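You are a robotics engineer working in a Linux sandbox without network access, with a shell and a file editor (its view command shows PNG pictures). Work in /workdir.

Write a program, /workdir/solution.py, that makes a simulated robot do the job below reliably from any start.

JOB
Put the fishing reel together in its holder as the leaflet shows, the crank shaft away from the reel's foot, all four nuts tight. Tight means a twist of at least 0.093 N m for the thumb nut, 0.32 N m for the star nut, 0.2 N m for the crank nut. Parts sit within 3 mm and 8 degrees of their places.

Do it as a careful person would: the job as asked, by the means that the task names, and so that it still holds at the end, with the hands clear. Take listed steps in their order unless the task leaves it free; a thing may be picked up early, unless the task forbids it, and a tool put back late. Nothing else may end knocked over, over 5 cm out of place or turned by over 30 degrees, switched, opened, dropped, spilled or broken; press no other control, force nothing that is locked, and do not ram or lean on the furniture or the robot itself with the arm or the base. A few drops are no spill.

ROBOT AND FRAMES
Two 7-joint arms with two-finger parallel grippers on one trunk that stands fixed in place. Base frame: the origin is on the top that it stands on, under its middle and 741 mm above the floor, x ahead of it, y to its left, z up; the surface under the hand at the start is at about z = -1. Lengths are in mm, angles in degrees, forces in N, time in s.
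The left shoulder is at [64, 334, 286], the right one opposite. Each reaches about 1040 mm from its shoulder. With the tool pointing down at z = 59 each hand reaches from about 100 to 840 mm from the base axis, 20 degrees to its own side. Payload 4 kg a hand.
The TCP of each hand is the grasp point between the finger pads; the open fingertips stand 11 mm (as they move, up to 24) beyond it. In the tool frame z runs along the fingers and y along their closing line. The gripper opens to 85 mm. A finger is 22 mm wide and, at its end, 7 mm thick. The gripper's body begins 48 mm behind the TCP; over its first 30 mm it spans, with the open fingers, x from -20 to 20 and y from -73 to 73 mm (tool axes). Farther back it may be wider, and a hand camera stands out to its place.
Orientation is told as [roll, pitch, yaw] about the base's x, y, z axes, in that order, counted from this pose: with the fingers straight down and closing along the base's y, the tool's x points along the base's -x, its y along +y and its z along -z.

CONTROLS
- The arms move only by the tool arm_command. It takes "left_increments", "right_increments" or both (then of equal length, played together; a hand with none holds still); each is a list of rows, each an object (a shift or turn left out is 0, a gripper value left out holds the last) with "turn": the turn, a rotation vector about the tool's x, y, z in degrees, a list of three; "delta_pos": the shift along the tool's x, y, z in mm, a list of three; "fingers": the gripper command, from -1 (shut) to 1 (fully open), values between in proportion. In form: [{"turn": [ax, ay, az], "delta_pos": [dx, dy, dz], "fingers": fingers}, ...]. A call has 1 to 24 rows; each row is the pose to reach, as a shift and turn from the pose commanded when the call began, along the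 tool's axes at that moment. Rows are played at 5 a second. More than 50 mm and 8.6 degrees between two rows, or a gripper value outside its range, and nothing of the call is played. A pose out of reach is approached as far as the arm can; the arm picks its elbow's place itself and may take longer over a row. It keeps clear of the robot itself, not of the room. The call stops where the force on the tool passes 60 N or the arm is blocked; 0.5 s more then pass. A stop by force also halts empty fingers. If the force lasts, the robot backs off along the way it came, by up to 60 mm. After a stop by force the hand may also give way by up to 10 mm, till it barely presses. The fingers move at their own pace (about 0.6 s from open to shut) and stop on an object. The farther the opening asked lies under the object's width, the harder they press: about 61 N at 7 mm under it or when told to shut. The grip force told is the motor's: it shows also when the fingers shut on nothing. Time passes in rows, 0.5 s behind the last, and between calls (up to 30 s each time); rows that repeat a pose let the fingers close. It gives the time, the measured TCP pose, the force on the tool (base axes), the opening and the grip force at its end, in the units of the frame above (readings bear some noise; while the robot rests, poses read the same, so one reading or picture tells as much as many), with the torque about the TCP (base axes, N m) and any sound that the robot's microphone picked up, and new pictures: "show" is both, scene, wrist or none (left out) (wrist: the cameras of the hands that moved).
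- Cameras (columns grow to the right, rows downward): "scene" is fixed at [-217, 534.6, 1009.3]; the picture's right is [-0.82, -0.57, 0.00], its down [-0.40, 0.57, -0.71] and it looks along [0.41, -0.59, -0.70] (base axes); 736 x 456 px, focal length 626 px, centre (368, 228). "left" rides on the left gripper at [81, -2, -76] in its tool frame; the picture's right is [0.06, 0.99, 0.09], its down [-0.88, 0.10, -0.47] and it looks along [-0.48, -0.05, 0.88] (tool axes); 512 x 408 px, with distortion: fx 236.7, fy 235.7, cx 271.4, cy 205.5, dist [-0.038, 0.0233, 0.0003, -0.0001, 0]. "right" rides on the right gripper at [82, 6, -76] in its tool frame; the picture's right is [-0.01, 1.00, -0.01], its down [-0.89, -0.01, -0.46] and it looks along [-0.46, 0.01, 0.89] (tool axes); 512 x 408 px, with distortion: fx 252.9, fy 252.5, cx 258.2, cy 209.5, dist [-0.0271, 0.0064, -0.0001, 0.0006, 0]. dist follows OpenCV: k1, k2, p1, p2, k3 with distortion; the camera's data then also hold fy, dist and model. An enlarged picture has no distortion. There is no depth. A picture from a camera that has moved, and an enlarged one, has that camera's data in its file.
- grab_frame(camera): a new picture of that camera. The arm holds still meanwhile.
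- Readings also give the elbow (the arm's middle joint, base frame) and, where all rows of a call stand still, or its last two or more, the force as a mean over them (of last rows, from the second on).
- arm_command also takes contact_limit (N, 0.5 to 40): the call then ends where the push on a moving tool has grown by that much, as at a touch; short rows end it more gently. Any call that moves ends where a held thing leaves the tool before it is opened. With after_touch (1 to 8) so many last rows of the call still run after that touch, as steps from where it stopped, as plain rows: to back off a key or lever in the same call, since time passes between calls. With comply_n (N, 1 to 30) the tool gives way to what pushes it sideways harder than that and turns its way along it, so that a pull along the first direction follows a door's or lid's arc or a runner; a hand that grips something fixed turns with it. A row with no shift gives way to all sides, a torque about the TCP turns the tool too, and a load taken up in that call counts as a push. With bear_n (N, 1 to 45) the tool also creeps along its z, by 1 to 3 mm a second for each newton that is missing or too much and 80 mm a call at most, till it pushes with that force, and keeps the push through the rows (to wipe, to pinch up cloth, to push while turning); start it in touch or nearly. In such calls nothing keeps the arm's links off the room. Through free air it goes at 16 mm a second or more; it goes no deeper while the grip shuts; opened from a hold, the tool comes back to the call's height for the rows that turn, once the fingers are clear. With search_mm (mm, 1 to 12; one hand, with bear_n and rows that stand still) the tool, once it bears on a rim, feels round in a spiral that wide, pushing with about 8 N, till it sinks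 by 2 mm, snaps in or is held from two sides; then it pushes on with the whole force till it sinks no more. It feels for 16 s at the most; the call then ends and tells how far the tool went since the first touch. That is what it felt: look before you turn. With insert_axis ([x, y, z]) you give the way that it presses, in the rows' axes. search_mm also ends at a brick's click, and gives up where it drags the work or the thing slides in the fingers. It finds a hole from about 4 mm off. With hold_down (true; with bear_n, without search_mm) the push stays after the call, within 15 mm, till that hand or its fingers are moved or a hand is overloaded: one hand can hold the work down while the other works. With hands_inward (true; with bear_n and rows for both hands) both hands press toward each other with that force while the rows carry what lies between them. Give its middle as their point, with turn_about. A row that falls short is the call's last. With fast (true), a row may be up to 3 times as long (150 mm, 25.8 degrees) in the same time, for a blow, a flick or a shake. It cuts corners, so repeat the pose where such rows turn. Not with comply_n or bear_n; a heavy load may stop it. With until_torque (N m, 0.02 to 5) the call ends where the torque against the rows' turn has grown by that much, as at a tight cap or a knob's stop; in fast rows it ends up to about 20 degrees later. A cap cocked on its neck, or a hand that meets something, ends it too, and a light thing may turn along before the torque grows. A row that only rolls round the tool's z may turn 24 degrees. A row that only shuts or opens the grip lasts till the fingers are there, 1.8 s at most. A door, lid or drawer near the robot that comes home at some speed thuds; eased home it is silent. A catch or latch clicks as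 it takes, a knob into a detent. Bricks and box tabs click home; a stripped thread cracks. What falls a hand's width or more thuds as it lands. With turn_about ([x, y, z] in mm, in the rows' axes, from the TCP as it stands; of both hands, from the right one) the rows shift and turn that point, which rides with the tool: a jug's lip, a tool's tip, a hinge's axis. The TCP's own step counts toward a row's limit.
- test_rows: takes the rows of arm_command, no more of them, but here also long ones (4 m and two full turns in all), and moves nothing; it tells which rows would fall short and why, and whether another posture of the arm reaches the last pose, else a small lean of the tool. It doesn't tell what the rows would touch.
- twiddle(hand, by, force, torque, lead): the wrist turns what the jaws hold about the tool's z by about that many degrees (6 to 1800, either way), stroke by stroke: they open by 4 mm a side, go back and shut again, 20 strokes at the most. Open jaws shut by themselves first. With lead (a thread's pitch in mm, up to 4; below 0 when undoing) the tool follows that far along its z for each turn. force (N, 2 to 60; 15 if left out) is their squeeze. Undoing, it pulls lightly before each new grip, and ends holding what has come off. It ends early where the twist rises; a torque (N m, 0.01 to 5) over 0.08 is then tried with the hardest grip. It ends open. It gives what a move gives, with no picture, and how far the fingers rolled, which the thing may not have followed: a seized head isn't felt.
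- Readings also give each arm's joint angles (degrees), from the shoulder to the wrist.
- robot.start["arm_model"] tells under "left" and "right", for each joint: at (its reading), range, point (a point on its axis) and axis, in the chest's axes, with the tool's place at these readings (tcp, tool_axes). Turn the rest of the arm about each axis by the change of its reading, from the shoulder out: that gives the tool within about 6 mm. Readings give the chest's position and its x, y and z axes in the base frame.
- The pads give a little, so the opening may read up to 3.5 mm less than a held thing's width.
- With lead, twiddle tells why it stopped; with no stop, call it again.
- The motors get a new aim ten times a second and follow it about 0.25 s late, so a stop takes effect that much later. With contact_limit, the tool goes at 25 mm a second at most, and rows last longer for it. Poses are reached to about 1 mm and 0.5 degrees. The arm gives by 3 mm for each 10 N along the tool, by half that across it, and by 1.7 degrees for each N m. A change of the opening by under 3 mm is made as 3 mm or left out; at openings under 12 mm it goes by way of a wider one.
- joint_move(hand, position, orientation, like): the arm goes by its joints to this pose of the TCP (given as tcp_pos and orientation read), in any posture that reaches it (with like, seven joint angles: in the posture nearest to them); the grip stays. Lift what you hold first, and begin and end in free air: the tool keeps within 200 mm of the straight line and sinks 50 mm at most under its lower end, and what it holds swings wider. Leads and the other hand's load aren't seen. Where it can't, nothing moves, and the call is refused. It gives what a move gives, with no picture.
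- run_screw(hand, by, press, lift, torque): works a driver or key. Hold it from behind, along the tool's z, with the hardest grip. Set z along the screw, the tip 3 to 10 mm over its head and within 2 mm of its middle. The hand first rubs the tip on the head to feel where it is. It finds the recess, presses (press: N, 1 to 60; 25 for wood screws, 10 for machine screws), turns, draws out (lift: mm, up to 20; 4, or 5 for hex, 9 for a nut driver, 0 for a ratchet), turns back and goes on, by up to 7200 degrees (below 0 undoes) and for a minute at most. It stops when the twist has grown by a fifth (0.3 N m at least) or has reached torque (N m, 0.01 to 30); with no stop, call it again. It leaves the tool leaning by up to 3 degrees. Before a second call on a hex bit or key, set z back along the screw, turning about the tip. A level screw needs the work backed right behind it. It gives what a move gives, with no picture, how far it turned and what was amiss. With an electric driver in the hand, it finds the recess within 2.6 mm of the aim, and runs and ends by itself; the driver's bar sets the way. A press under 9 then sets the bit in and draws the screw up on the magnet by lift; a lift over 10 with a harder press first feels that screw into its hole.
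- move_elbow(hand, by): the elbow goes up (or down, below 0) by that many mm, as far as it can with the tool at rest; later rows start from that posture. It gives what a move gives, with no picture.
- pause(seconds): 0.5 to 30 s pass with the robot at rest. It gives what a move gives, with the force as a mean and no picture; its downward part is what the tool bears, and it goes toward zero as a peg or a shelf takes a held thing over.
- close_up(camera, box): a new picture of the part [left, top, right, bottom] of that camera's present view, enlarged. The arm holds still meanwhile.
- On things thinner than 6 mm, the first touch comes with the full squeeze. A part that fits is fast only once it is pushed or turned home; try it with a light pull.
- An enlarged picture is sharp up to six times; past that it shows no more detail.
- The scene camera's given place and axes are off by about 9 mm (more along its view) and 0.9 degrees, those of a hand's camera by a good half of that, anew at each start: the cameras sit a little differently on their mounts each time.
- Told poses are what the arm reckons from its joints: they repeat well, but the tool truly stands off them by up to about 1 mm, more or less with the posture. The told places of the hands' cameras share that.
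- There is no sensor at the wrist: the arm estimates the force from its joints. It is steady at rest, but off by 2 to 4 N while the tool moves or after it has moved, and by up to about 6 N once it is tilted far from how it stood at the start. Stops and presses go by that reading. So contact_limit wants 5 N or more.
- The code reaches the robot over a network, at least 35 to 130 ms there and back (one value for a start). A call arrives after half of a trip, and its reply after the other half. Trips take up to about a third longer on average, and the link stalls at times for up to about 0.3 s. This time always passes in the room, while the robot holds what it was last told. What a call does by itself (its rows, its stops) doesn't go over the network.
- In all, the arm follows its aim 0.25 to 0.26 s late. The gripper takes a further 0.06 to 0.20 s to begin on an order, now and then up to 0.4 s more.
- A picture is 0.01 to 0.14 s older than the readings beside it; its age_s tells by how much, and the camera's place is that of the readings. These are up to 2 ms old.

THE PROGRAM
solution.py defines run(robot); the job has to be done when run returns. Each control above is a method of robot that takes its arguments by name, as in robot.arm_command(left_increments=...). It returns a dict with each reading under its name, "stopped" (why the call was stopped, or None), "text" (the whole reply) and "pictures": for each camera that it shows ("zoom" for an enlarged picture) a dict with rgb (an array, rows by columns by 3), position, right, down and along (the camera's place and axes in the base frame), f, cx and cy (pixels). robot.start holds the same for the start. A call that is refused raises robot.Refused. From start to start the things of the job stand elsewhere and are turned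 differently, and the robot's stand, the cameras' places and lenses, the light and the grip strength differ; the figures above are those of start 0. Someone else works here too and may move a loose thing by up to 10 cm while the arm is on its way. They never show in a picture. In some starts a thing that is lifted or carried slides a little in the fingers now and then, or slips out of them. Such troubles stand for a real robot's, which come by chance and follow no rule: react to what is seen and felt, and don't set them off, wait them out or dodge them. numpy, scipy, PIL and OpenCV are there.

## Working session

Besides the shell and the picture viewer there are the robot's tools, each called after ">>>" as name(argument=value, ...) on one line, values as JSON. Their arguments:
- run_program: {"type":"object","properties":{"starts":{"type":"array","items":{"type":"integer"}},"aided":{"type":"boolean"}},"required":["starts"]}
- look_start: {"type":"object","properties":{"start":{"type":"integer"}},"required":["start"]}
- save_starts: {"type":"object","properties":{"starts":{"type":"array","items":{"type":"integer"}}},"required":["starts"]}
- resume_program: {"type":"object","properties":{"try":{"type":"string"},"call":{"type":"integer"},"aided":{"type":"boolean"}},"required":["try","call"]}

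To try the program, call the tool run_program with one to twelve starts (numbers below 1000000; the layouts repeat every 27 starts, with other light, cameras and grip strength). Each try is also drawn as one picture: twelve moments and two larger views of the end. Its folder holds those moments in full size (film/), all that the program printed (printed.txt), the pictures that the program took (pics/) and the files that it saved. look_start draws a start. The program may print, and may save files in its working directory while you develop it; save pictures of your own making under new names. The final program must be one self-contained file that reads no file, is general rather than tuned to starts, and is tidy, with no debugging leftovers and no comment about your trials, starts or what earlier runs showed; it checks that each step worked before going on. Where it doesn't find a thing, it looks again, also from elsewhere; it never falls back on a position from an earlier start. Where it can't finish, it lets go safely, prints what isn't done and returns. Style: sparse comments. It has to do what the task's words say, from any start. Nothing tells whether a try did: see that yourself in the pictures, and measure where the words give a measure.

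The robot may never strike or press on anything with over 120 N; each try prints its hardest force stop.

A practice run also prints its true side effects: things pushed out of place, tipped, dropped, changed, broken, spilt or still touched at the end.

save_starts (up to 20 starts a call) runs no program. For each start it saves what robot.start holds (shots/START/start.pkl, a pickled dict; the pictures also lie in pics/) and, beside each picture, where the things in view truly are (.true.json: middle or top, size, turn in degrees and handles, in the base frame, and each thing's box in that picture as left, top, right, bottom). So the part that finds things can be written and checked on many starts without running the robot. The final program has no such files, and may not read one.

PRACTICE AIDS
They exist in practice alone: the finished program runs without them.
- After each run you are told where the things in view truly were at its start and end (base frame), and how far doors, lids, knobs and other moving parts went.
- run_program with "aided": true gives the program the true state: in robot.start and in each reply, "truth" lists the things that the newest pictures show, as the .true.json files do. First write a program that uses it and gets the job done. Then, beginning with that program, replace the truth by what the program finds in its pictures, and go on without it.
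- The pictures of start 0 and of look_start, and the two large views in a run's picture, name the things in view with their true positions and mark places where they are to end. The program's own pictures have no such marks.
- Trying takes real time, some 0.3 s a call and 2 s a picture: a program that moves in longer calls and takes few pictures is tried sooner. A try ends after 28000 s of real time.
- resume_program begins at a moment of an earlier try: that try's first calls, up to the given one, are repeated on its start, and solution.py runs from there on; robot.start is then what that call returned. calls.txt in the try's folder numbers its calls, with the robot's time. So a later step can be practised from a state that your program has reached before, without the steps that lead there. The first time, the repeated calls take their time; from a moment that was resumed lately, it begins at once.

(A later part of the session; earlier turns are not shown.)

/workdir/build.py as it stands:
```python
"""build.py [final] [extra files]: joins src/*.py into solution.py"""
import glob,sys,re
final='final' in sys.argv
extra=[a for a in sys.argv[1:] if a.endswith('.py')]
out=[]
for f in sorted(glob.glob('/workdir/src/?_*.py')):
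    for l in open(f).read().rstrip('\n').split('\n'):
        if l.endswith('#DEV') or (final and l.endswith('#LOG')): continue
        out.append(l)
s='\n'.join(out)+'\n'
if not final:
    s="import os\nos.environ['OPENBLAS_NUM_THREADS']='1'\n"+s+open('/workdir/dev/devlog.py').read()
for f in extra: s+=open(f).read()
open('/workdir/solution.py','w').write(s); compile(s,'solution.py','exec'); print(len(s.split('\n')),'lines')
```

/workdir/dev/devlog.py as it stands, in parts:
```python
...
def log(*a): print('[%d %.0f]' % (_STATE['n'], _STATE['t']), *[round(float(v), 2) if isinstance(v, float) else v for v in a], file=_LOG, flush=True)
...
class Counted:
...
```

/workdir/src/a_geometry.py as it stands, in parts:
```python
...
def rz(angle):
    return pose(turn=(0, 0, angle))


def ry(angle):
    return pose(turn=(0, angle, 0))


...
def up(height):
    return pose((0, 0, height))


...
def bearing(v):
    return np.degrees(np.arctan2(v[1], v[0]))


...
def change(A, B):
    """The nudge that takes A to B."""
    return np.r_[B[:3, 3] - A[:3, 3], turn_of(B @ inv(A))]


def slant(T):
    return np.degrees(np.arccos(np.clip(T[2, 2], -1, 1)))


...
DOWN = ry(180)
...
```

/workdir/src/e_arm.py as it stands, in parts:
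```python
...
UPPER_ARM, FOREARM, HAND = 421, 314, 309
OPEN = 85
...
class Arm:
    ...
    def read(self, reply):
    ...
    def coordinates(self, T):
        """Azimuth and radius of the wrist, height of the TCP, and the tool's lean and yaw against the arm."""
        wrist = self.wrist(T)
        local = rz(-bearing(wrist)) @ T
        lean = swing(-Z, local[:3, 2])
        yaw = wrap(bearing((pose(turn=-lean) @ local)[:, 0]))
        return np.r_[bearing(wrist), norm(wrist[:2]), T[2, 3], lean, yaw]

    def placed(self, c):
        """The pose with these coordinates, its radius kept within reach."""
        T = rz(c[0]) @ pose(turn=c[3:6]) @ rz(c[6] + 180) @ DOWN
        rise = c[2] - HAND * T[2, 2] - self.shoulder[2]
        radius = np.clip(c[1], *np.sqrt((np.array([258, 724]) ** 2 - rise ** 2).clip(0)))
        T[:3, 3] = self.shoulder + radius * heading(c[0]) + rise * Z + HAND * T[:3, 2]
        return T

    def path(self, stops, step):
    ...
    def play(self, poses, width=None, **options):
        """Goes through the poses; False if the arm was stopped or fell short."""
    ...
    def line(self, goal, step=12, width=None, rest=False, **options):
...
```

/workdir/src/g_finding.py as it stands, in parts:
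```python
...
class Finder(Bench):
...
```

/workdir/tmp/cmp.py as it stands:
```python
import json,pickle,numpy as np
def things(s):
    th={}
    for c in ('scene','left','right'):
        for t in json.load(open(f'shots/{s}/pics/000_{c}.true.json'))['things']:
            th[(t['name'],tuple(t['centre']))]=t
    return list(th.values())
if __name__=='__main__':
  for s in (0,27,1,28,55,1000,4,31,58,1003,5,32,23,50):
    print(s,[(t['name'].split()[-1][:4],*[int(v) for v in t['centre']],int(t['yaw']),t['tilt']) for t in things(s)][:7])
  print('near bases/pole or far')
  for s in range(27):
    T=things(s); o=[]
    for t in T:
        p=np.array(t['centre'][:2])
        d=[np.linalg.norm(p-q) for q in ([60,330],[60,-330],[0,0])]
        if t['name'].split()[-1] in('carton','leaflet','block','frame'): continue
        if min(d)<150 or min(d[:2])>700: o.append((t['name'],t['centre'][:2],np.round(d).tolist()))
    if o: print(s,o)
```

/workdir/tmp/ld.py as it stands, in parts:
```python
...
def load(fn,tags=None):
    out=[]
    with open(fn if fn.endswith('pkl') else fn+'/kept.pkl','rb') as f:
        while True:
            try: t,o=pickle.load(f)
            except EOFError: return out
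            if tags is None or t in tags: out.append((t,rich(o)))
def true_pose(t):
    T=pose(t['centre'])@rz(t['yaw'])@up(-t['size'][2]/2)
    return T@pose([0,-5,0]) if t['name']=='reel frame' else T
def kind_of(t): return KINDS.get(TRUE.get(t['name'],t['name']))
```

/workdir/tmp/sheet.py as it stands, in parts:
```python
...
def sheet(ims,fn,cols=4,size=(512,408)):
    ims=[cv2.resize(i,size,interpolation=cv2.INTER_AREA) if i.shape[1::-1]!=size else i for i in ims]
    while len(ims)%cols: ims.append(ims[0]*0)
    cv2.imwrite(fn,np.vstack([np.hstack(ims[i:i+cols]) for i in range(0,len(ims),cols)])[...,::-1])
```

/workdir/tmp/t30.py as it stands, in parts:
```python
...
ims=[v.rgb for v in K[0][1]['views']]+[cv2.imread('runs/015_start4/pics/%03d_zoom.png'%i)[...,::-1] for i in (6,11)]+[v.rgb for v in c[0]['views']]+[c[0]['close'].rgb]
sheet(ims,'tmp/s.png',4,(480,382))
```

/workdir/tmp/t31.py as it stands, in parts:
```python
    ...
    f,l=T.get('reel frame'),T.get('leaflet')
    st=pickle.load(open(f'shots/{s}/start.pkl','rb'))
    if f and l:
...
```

```bash
cd /workdir; cat dev/base1.py; cat dev/exp3.py
```

```text
import numpy as np, cv2, time, pickle
from scipy.spatial.transform import Rotation
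LOG=open('log.txt','w')
def log(*a): print(*a,file=LOG,flush=True)
def pose(p=(0,0,0),turn=(0,0,0)):
    T=np.eye(4); T[:3,:3]=Rotation.from_rotvec(turn,degrees=True).as_matrix(); T[:3,3]=p; return T
def rz(a): return pose(turn=(0,0,a))
def ry(a): return pose(turn=(0,a,0))
inv=np.linalg.inv
DOWN=ry(180)
def tool(p,yaw,tilt=0): return pose(p)@rz(yaw)@ry(tilt)@DOWN
def rotvec(T): return Rotation.from_matrix(T[:3,:3]).as_rotvec(degrees=True)
def wrap(a): return (a+180)%360-180
class Arm:
    def __init__(s,robot,name):
        s.robot=robot; s.name=name; s.side=1 if name=='left' else -1
        s.base=np.array([60.,330.*s.side]); s.read(robot.start); s.cmd=s.T.copy()
        c=robot.start['pictures'][name]; s.lens=c
        C=np.eye(4); C[:3]=np.c_[c['right'],c['down'],c['along'],c['position']]; s.mount=inv(s.T)@C
    def read(s,r):
        s.r=r; T=np.eye(4); T[:3,:3]=Rotation.from_euler('xyz',r[s.name+'_orientation'],degrees=True).as_matrix(); T[:3,3]=r[s.name+'_tcp_pos']
        s.T=T@DOWN; s.F=np.array(r[s.name+'_wrist_force']); s.q=r[s.name+'_joint angles']; s.width=r[s.name+'_width']
        return r
    def play(s,poses,width=None,**kw):
        for i in range(0,len(poses),24):
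            rows=[]
            for P in poses[i:i+24]:
                D=inv(s.cmd)@P; rows.append(dict(delta_pos=D[:3,3].tolist(),turn=rotvec(D).tolist()))
                if width is not None: rows[-1]['fingers']=width/42.5-1
            r=s.read(s.robot.arm_command(**{s.name+'_increments':rows},**kw)); s.cmd=P
            if r['stopped']: log('STOP',r['stopped']); s.cmd=s.T.copy(); break
        return r
    def split(s,T):
        z=T[:3,2]; ax=np.cross([0,0,-1],z); n=np.linalg.norm(ax)
        lean=ax/max(n,1e-9)*np.degrees(np.arctan2(n,-z[2]))
        Y=pose(turn=-lean)@T@DOWN; yaw=np.degrees(np.arctan2(Y[1,0],Y[0,0]))
        w=T[:2,3]-309*z[:2]-s.base; az=np.degrees(np.arctan2(w[1],w[0]))
        return np.r_[T[:3,3],lean,az+180+wrap(yaw-az-180)]
    def go(s,T,width=None,hold=0,step=45,**kw):
        a,b=s.split(s.cmd),s.split(T); d=b-a
        n=int(max(1,np.ceil(np.linalg.norm(d[:3])/step),np.ceil((np.linalg.norm(d[3:6])*.5+np.linalg.norm(d[3:]))/8.3)))
        P=[a+d*k/n for k in range(1,n+1)]+[b]*hold
        r=s.play([pose(v[:3],v[3:6])@rz(v[6])@DOWN for v in P],width,**kw)
        e=inv(s.T)@T
        if np.linalg.norm(e[:3,3])>4 or np.linalg.norm(rotvec(e))>2: log('short',T[:3,3],np.round(e[:3,3]),np.round(rotvec(e)),s.q,r['text'][-300:]); s.cmd=s.T.copy()
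        return r
    def shot(s,P,radius):
        c=s.lens; x,y,z=(inv(s.T@s.mount)@np.r_[P,1])[:3]
        u,v=c['cx']+c['f']*x/z,c['cy']+c['f']*y/z
        h=int(np.clip(radius*c['f']/z,34,204)); w=int(h*512/408)
        u=int(np.clip(u,w,512-w)); v=int(np.clip(v,h,408-h))
        p=s.robot.close_up(camera=s.name,box=[u-w,v-h,u+w,v+h])['pictures']['zoom']
        p.update(arm=s.name,T=s.T.copy(),width=s.width,q=s.q,mount=s.mount); return p
STEPS=[(PILLAR,ROD_A,20,96),(PILLAR,ROD_B,20,96),(PILLAR,PIN,20,34),(SPOOL,(0,0),7,18),(PLATE,(0,0),60,96),(SMALL_GEAR,(0,0),65,78),(LARGE_GEAR,SHAFT,65,124),(COLLAR,SHAFT,74,124),(COVER,(0,0),65,110),(THUMB_NUT,ROD_A,83,96)]
NAMES={'pillar':'spacer pillar','spool':'line spool','crank':'double crank'}
def locate(views,kind,T,reach):
    step=.8 if kind.radius<20 else 1.5
    sh=lattice(reach,step); best=(-1,None)
    for a in (np.arange(0,kind.period,kind.period/6) if 0<kind.period<40 else [0]):
        s=agreement(views[-1],kind.shape,T@rz(a),sh,step)
        if s.max()>best[0]: best=(s.max(),pose(sh[s.argmax()])@T@rz(a))
    T=best[1]
    x,sd,q=fit([(v,kind.shape) for v in views],lambda x:[nudge(T,x)]*len(views),[2,2,.7,.2,.2,5],(1.5,.7,.5))
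    log('  locate',kind.name,float(best[0]),x,sd[:3],q); T=nudge(T,x); snap('loc'+kind.name,views[-1],[(kind.shape,T)])
    return T
def inhand(arm,kind,H,spread):
    v=arm.look(apply(arm.T@H,kind.middle),kind.extent+6); g=pose([*kind.axle,(kind.floor+kind.height)/2])
    x,sd,q=fit([(v,kind.shape)],lambda x:[v.tool@nudge(H@g,x)@inv(g)],spread,(1.5,.7,.5))
    H=nudge(H@g,x)@inv(g); log('  inhand',x,sd,q,'w',arm.width,'grip at',(H@g)[:3,3]); snap('hand'+kind.name,v,[(kind.shape,v.tool@H)])
    return H
def calibrate(arm,F):
    az=bearing(F[:3,3]-arm.shoulder); V=[]; c=F[:3,3]
    arm.go(up(380-arm.T[2,3])@arm.T,tool(c+300*Z,az+50),width=85)
    for rel,d in ((50,(0,0,135)),(140,(0,0,135)),(230,(0,0,135)),(320,(0,0,135)),(320,(0,0,220)),(270,55*heading(az)+135*Z),(270,-55*heading(az)+135*Z)):
        arm.go(tool(c+d,az+rel),rest=2); V.append(arm.look(c+40*Z,70))
    arm.grip(18); arm.grip(18); fv=arm.look(apply(arm.T,[8,0,3]),22); fv.screens=[]; fs=finger_shape(arm.width)
    def placing(x): return [v.told@inv(pose(x[6:9],x[9:12]))@inv(v.told)@(nudge(F,x) if v is not fv else fv.tool) for v in V+3*[fv]]
    pairs=[(v,FRAME.shape) for v in V]
    x,sd,q=fit(pairs,placing,[3,3,.5,.15,.15,2,6,6,8,.6,.6,.6],(14,10,8,5,3,2,1)); log('cal',x,sd,q)
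    x,sd,q=fit(pairs+3*[(fv,fs)],placing,[3,3,5,.15,.15,2,6,6,8,.6,.6,.6],(2,1,1),x); log('cal',x,sd,q)
    arm.correction=pose(x[6:9],x[9:12]); fv.T=fv.told@arm.correction; snap('fingers',fv,[(fs,fv.tool)])
    return nudge(F,x)
def settle(arm,goal,n=4,tol=.25):
    for i in range(n):
        e=goal[:3,3]-arm.T[:3,3]; log('   settle',e,arm.force)
        if norm(e[:2])<tol and abs(e[2])<.6: break
        arm.aim=arm.T; arm.play([goal]*2)
def pick(arm,kind,T,F,yaw):
    def G(T): return tool(apply(T,[*kind.axle,kind.floor+tip(kind.width)]),yaw)
    hi=F[2,3]+190
    arm.go(up(hi-arm.aim[2,3])@arm.aim,up(hi-G(T)[2,3])@G(T),up(80)@G(T),width=max(40,kind.width+14),rest=2)
    V=[arm.look(apply(T,kind.middle),kind.extent+12)]; T=locate(V,kind,T,10)
    arm.aim=arm.T
    arm.go(up(kind.height-kind.floor+6)@G(T),width=kind.width+14,rest=2)
    V.append(arm.look(apply(T,kind.middle),kind.extent+4)); T=locate(V,kind,T,2)
    arm.aim=arm.T
    arm.go(G(T),step=5,rest=1,contact_limit=10); settle(arm,G(T))
    H=inv(arm.T)@T
    H=inhand(arm,kind,H,[.3,.3,.3,.2,.2,1])
    arm.grip(0); arm.grip(0)
    H=inhand(arm,kind,H,[.5,.7,.2,1,1,3])
    return H
def insert(arm,kind,H,F,at,seat,entry,yaw,mounted):
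    def goal(z):
        P=F@pose([*at,z])
        if kind.period in(180,360): return P@inv(H)
        G=P@inv(H); return P@rz(yaw-bearing(-G[:,0]))@inv(H)
    hi=goal(145)
    arm.go(up(20)@arm.aim,step=10); arm.go(up(hi[2,3]-arm.aim[2,3])@arm.aim,hi,goal(entry+12),rest=2)
    for z in (entry+6,entry+2):
        H=inhand(arm,kind,H,[.5,.3,.5,.5,1,1])
        v=arm.look(apply(F,[0,0,45]),70); v.screens+=[(kind.shape,v.tool@H)]+[(k.shape,F@P) for k,P in mounted]
        x,sd,q=fit([(v,FRAME.shape)],lambda x:[nudge(F,x)],[.7,.7,.3,.05,.05,.5],(2,1,.7)); F=nudge(F,x); log('  frame',x,sd,q); snap('frame',v,[(FRAME.shape,F)])
        arm.aim=arm.T; arm.go(goal(z),step=4,rest=2)
    settle(arm,goal(z))
    for z,step in ((entry-6,1),(seat+4,3),(seat-3,1)):
        ok=arm.go(goal(z),step=step,contact_limit=8)
        log('  down',z,ok,six(inv(F@pose([*at,0]))@arm.T@H),arm.force,arm.torque,arm.joints)
        if not ok: break
    H=inhand(arm,kind,H,[.5,.3,.5,.5,1,1])
    return F,H
def truthpose(t): return pose(t['centre'])@rz(t['yaw'])@up(-t['size'][2]/2)

def truth(kind): return [t for t in _STATE['truth'] if t['name']==NAMES.get(kind.name,kind.name)]

def screw(arm,kind,F,at,H,pitch,z0,soft):
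    def tr():
        c=apply(F,[*at,0]); t=min(truth(kind) or [None],key=lambda t:0 if t is None else norm(t['centre'][:2]-c[:2])); return t and (t['centre'],t['yaw'],t['tilt'])
    mid=bearing(F[:3,3]-arm.shoulder)+180
    P=arm.T[:3,3].copy(); total=0; yaw=mid+wrap(bearing(-arm.T[:,0])-mid); arm.aim=arm.T
    arm.play([tool(P,yaw)])
    def roll(by,width=None,step=24,**o):
        n=int(np.ceil(abs(by)/step)); return arm.play([arm.aim@rz(by*(k+1)/n) for k in range(n)],width,**o)
    def back():
        nonlocal yaw
        arm.grip(kind.radius*2+9); yaw=mid+wrap(bearing(-arm.aim[:,0])-mid); roll(yaw-(mid+110),step=23.5); yaw=mid+110
        arm.aim=arm.T; arm.play([tool(P-Z*pitch*total/360,yaw)]*2); f=arm.force,arm.torque; arm.grip(soft)
        log('   back',arm.T[:3,3]-P,f,'shut',arm.width,arm.reply[arm.name+'_finger_force'],arm.force,arm.torque,arm.joints)
    while total<2600:
        by=yaw-(mid-110); ok=roll(by,step=23.5,until_torque=.25 if total<1700 else .12)
        y=mid+wrap(bearing(-arm.T[:,0])-mid); total+=yaw-y; yaw=y
        log(' stroke',ok,total,arm.T[:3,3]-P,arm.force,arm.torque,tr(),arm.joints)
        back()
        if not ok and total>1900: break
    arm.grip(0)
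    roll(-60,step=10); log('undone',arm.torque,tr()); back(); arm.grip(0)
    for k in range(44):
        arm.play([arm.aim@rz(5)]*2); log('  step',5*k+5,round(yaw-mid-wrap(bearing(-arm.T[:,0])-mid),1),arm.force,arm.torque,tr())
        if 'crack' in arm.reply['text']: break
def run(robot):
    robot=Counted(robot); _STATE['n']=349
    TR=pickle.load(open('/workdir/tmp/tr17.pkl','rb'))
    L,R=Arm(robot,'left'),Arm(robot,'right'); arm=L
    F,H,L.correction,L.mount,mounted=pickle.load(open('/workdir/runs/013_start17/state_350.pkl','rb'))
    K={k.name:k for k in (PILLAR,SPOOL,PLATE,SMALL_GEAR,LARGE_GEAR,COLLAR,COVER)}; mounted=[(K[n],P) for n,P in mounted]
    for i,(kind,at,seat,entry) in enumerate([(THUMB_NUT,ROD_A,83,96),(STAR_NUT,SHAFT,99,124),(CRANK,SHAFT,105,124),(CRANK_NUT,SHAFT,119,129)]):
        t=min([t for t in TR if t['name']==NAMES.get(kind.name,kind.name)],key=lambda t:abs(norm(t['centre']-arm.shoulder)-500)); TR.remove(t)
        T=truthpose(t); log('==',kind.name,t['centre'])
        yaw=bearing(F[:,1])+180; pyaw=bearing(T[:3,3]-arm.shoulder)+180
        nut=kind in (THUMB_NUT,STAR_NUT,CRANK_NUT)
        if kind is CRANK: pyaw=pyaw+wrap(t['yaw']-pyaw,180); T=T@rz(pyaw-t['yaw']+180)
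        if kind is STAR_NUT: pyaw=180+wrap(t['yaw']-180,60)
        if nut: yaw=bearing(F[:3,3]-arm.shoulder)+180+110
        if i:
            H=pick(arm,kind,T,F,pyaw)
            F,H=insert(arm,kind,H,F,at,seat,entry,yaw,mounted)
            pickle.dump((F,H,arm.correction,arm.mount,[(k.name,P) for k,P in mounted]),open('state_%d.pkl'%_STATE['n'],'wb'))
        if nut: screw(arm,kind,F,at,H,.8 if kind is THUMB_NUT else 1.25,seat,kind.width-3)
        P=arm.T@H
        arm.aim=arm.T; arm.grip(2*kind.radius+10 if nut else kind.width+10)
        arm.go(up(F[2,3]+195-arm.aim[2,3])@arm.aim,step=25,rest=2); arm.aim=arm.T; arm.grip(60)
        mounted.append((kind,inv(F)@P))
```

```bash
cd /workdir; cat > tmp/t32.py <<'EOF'
from ld import *
from cmp import things
import json
ims=[]
for s in range(27):
    st=pickle.load(open(f'shots/{s}/start.pkl','rb'))
    best=None
    for c in ('left','right','scene'):
        for t in json.load(open(f'shots/{s}/pics/000_{c}.true.json'))['things']:
            if t['name']=='reel frame':
                b=t['box']; im=st['pictures'][c]['rgb']
                u,v=(b[0]+b[2])/2,(b[1]+b[3])/2; sc=min(u,v,im.shape[1]-u,im.shape[0]-v,60)-(c=='scene')*20
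                if best is None or sc>best[0]: best=(sc,cv2.getRectSubPix(im,(140,140),(u,v)))
    im=cv2.resize(best[1],(240,240),interpolation=cv2.INTER_CUBIC) if best else np.zeros((240,240,3),'u1')
    cv2.putText(im,str(s),(4,20),0,.7,(255,0,0),2); ims.append(im)
sheet(ims,'tmp/s.png',7,(240,240))
EOF
python3 tmp/t32.py
```

```text
Traceback (most recent call last):
  File "/workdir/tmp/t32.py", line 11, in <module>
    b=t['box']; im=st['pictures'][c]['rgb']
      ~^^^^^^^
KeyError: 'box'
```

View /workdir/tmp/s.png

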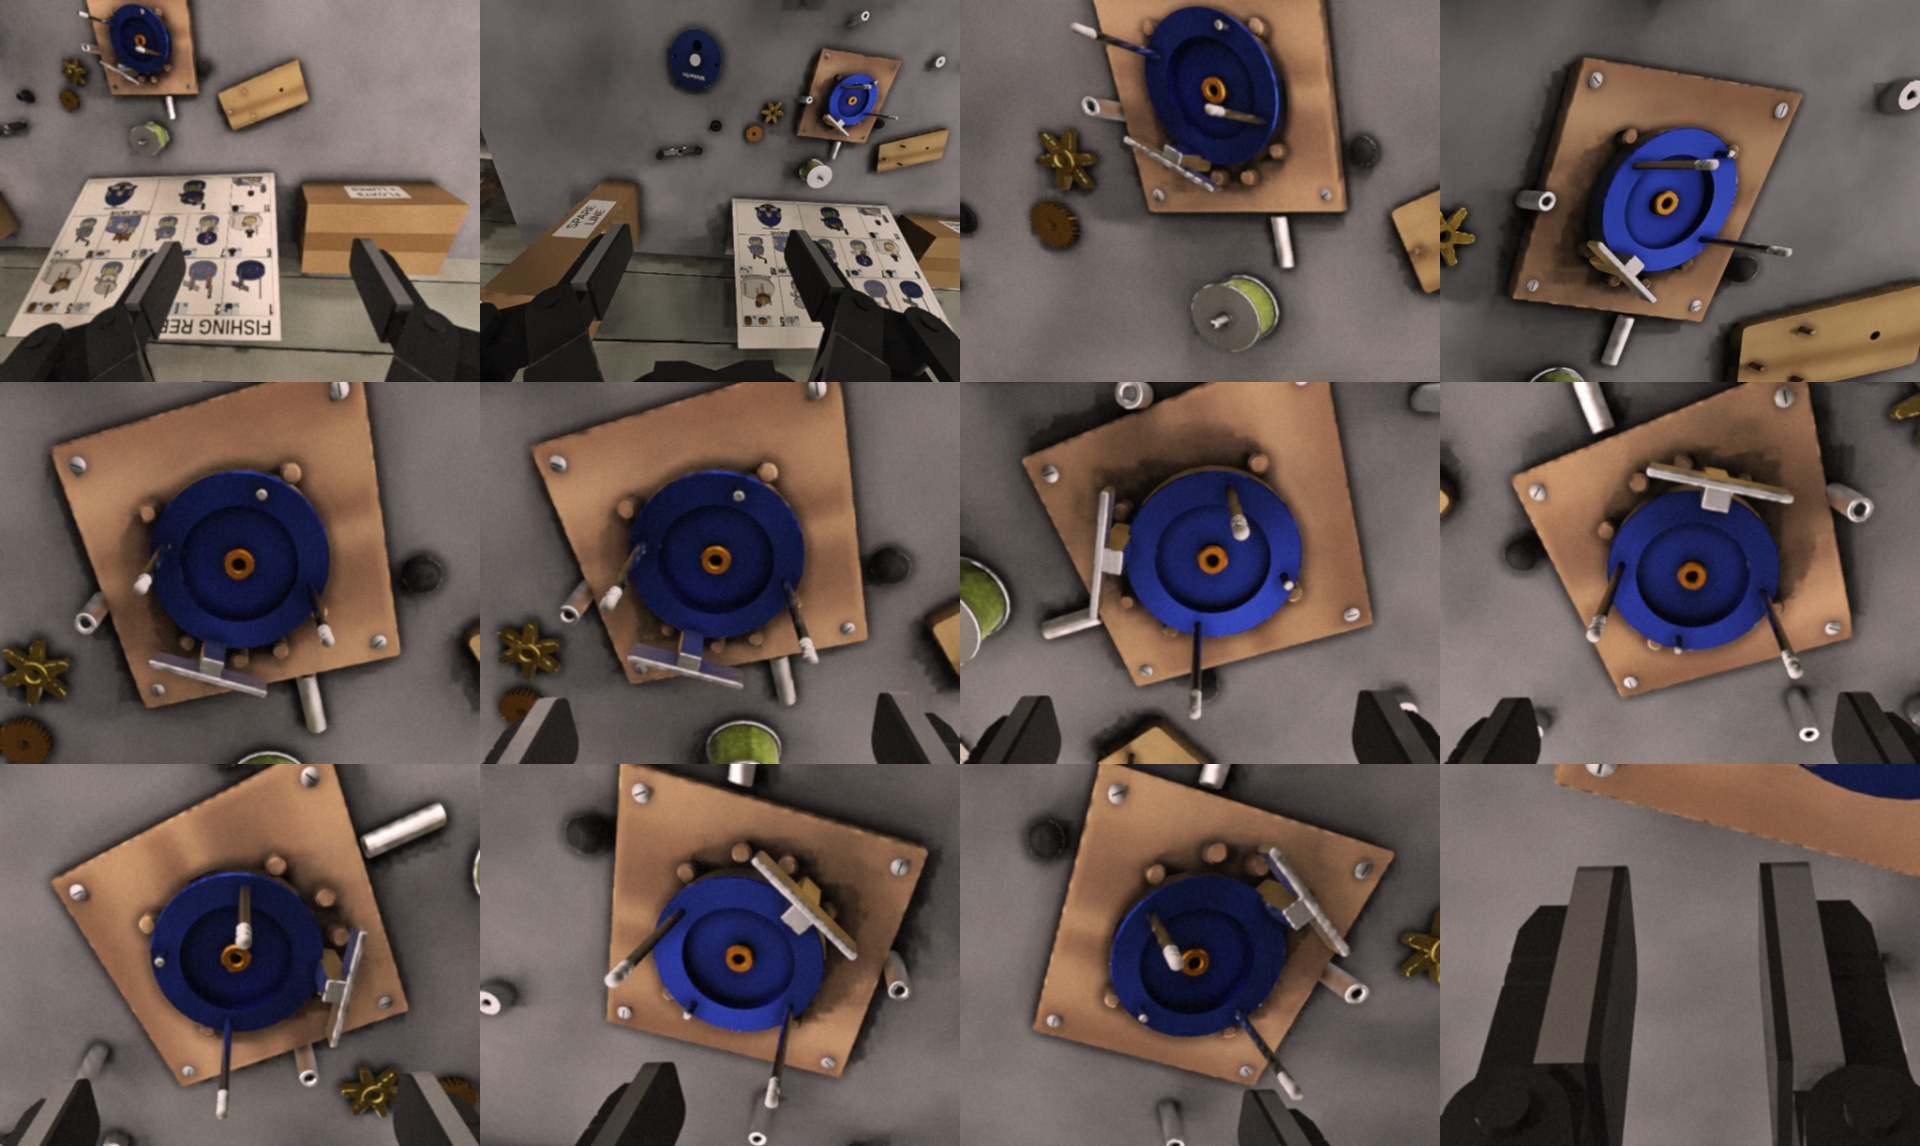

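```bash
cd /workdir; python3 -c "
import json; print(json.load(open('shots/1/pics/000_left.true.json'))['things'][0])"
cat > tmp/t32.py <<'EOF'
from ld import *
import json
ims=[]
for s in range(27):
    st=pickle.load(open(f'shots/{s}/start.pkl','rb'))
    best=None
    for c in ('left','right'):
        im=st['pictures'][c]['rgb']; r,g,b=(im+6.).transpose(2,0,1); m=((b>1.35*r)&(b>1.15*g)).astype('u1')
        n,_,stt,mid=cv2.connectedComponentsWithStats(m); br=((r>1.25*b)&(r>1.03*g)).astype('f4')
        for i in range(1,n):
            if stt[i,4]>300:
                u,v=mid[i]; sc=cv2.getRectSubPix(br,(90,90),(u,v)).mean()*min(u,v,im.shape[1]-u,im.shape[0]-v,70)
                if best is None or sc>best[0]: best=(sc,cv2.getRectSubPix(im,(170,170),(u,v)))
    im=cv2.resize(best[1],(180,180),interpolation=cv2.INTER_CUBIC) if best else np.zeros((180,180,3),'u1')
    cv2.putText(im,str(s),(4,20),0,.7,(255,0,0),2); ims.append(im)
sheet(ims,'tmp/s.png',7,(180,180))
EOF
python3 tmp/t32.py
```

```text
{'name': 'spacer pillar', 'centre': [359.0, 39.0, 17.0], 'size': [12.0, 12.0, 40.0], 'yaw': 14.0, 'tilt': 0, 'foot_top_z': [-3.0, 37.0], 'box': [247, 81, 255, 91]}
```

View /workdir/tmp/s.png

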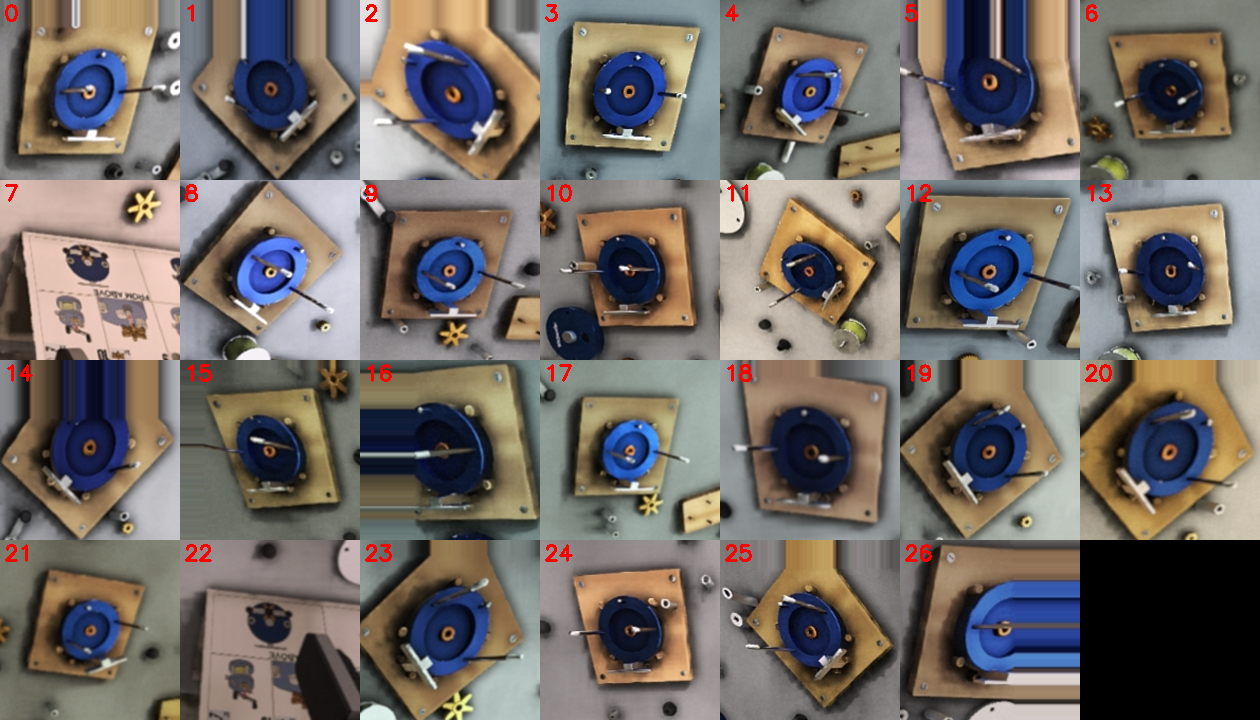

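```bash
cd /workdir
cat > dev/exp5.py <<'EOF'
def canon(arm,T):
    wrist = arm.wrist(T)
    span, azimuth = norm(wrist), bearing(wrist)
    bend = np.degrees(np.arccos((span ** 2 - UPPER_ARM ** 2 - FOREARM ** 2) / (2 * UPPER_ARM * FOREARM)))
    lean = np.degrees(np.arccos(wrist[2] / span) - np.arcsin(FOREARM * np.sin(np.radians(bend)) / span))
    rest = (rz(azimuth) @ ry(lean + bend)).T @ T
    return np.array([-arm.side*azimuth,lean,0,bend,bearing(rest[:,2]),slant(rest),bearing(rest[2]*[1,-1,1,1])])
def jm(arm,T,like):
    t=_STATE['t']
    try: arm.read(arm.robot.joint_move(hand=arm.name,position=T[:3,3].tolist(),orientation=Rotation.from_matrix((T@DOWN)[:3,:3]).as_euler('xyz',degrees=True).tolist(),like=[float(v) for v in like]))
    except arm.robot.Refused as e: log('refused',e)
    arm.aim=arm.T; log(' jm',arm.name,_STATE['t']-t,'like',like,'got',arm.joints,change(T,arm.T),arm.elbow)
def me(arm):
    t=_STATE['t']; T=arm.T
    try: arm.read(arm.robot.move_elbow(hand=arm.name,by=300))
    except arm.robot.Refused as e: log('refused',e)
    arm.aim=arm.T; log(' me',_STATE['t']-t,arm.joints,change(T,arm.T),arm.elbow)
def run(robot):
    robot=Counted(robot); b=Finder(robot)
    for arm in b.arms:
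        log(arm.name,np.array(robot.start['arm_model'][arm.name]['axis']).round(2).tolist())
        arm.line(up(max(390 - arm.aim[2, 3], 0)) @ arm.aim, 30, OPEN, rest=True); log(arm.joints,canon(arm,arm.T))
        T=arm.placed([0,260,400,0,0,0,0]); jm(arm,T,canon(arm,T))
    def go(c): arm.play(arm.path([arm.coordinates(arm.aim),np.array(c,float)],40)); log('go',c,arm.joints,canon(arm,arm.T),arm.elbow)
    for arm in b.arms[::-1]:
      go([0,260,380,20,0,0,30]); go([0,260,380,0,0,0,0])
    arm=b.arms[1]
    for r,z in ((250,380),(310,380),(380,380),(330,150),(450,150),(600,150)):
        go([-10,r,z,0,0,0,0]); jm(arm,arm.aim,canon(arm,arm.aim))
        go([-10,r,z,0,0,0,60]); go([-10,r,z,0,0,0,140]); me(arm); go([-10,r,z-20,0,0,0,140]); go([-10,r,z,0,0,0,0]); go([-10,r,z,0,0,0,-140])
        q=canon(arm,arm.aim); q[6]=abs(q[6])*np.sign(arm.joints[6]); jm(arm,arm.aim,(q+arm.joints)/2); jm(arm,arm.aim,q)
        arm.play([arm.aim]*10); log('idle',arm.joints)
EOF
python3 build.py dev/exp5.py
```

```text
1013 lines
```

>>> run_program(starts=[19], aided=true)

```text
start 19: the program ran to its end; ended at 171 s after 76 calls; force stops 5, the hardest at 90 N; side effects: none; picture: runs/016_start19/film.png
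truly, at the start (base frame, mm): spacer pillar middle [330.0, 345.0, 18.0], turned 24.0 degrees; spacer pillar middle [434.0, 50.0, 18.0], turned 172.0 degrees; spacer pillar middle [361.0, -75.0, 18.0], turned 67.0 degrees; line spool middle [523.0, 83.0, 33.0], turned -48.0 degrees; bridge plate middle [500.0, 367.0, 30.0], turned 159.0 degrees; small gear middle [407.0, 186.0, 4.0], turned 20.0 degrees; large gear middle [292.0, -238.0, 3.0], turned -36.0 degrees; drag collar middle [180.0, -141.0, 8.0], turned 94.0 degrees; gear cover middle [62.0, 189.0, 12.0], turned 120.0 degrees; double crank middle [211.0, -26.0, 14.0], turned 28.0 degrees; thumb nut middle [433.0, -12.0, 5.0], turned -23.0 degrees; thumb nut middle [348.0, 385.0, 5.0], turned 36.0 degrees; star nut middle [265.0, 261.0, 4.0], turned -151.0 degrees; crank nut middle [188.0, 76.0, 7.0], turned 75.0 degrees; leaflet middle [595.0, -95.0, 131.0], turned -137.0 degrees; spool block middle [591.0, 195.0, 11.0], turned -125.0 degrees
truly, at the end (base frame, mm): spacer pillar middle [330.0, 345.0, 18.0], turned 24.0 degrees; spacer pillar middle [434.0, 50.0, 18.0], turned 172.0 degrees; spacer pillar middle [361.0, -75.0, 18.0], turned 67.0 degrees; line spool middle [523.0, 83.0, 33.0], turned -48.0 degrees; bridge plate middle [500.0, 367.0, 30.0], turned 159.0 degrees; small gear middle [407.0, 186.0, 4.0], turned 20.0 degrees; large gear middle [292.0, -238.0, 3.0], turned -36.0 degrees; drag collar middle [180.0, -141.0, 8.0], turned 94.0 degrees; gear cover middle [62.0, 189.0, 12.0], turned 120.0 degrees; double crank middle [211.0, -26.0, 14.0], turned 28.0 degrees; thumb nut middle [433.0, -12.0, 5.0], turned -23.0 degrees; thumb nut middle [348.0, 385.0, 5.0], turned 36.0 degrees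; star nut middle [265.0, 261.0, 4.0], turned -151.0 degrees; crank nut middle [188.0, 76.0, 7.0], turned 75.0 degrees; leaflet middle [595.0, -95.0, 131.0], turned -137.0 degrees; fishing line carton middle [193.0, -475.0, 78.0], turned -145.0 degrees
```

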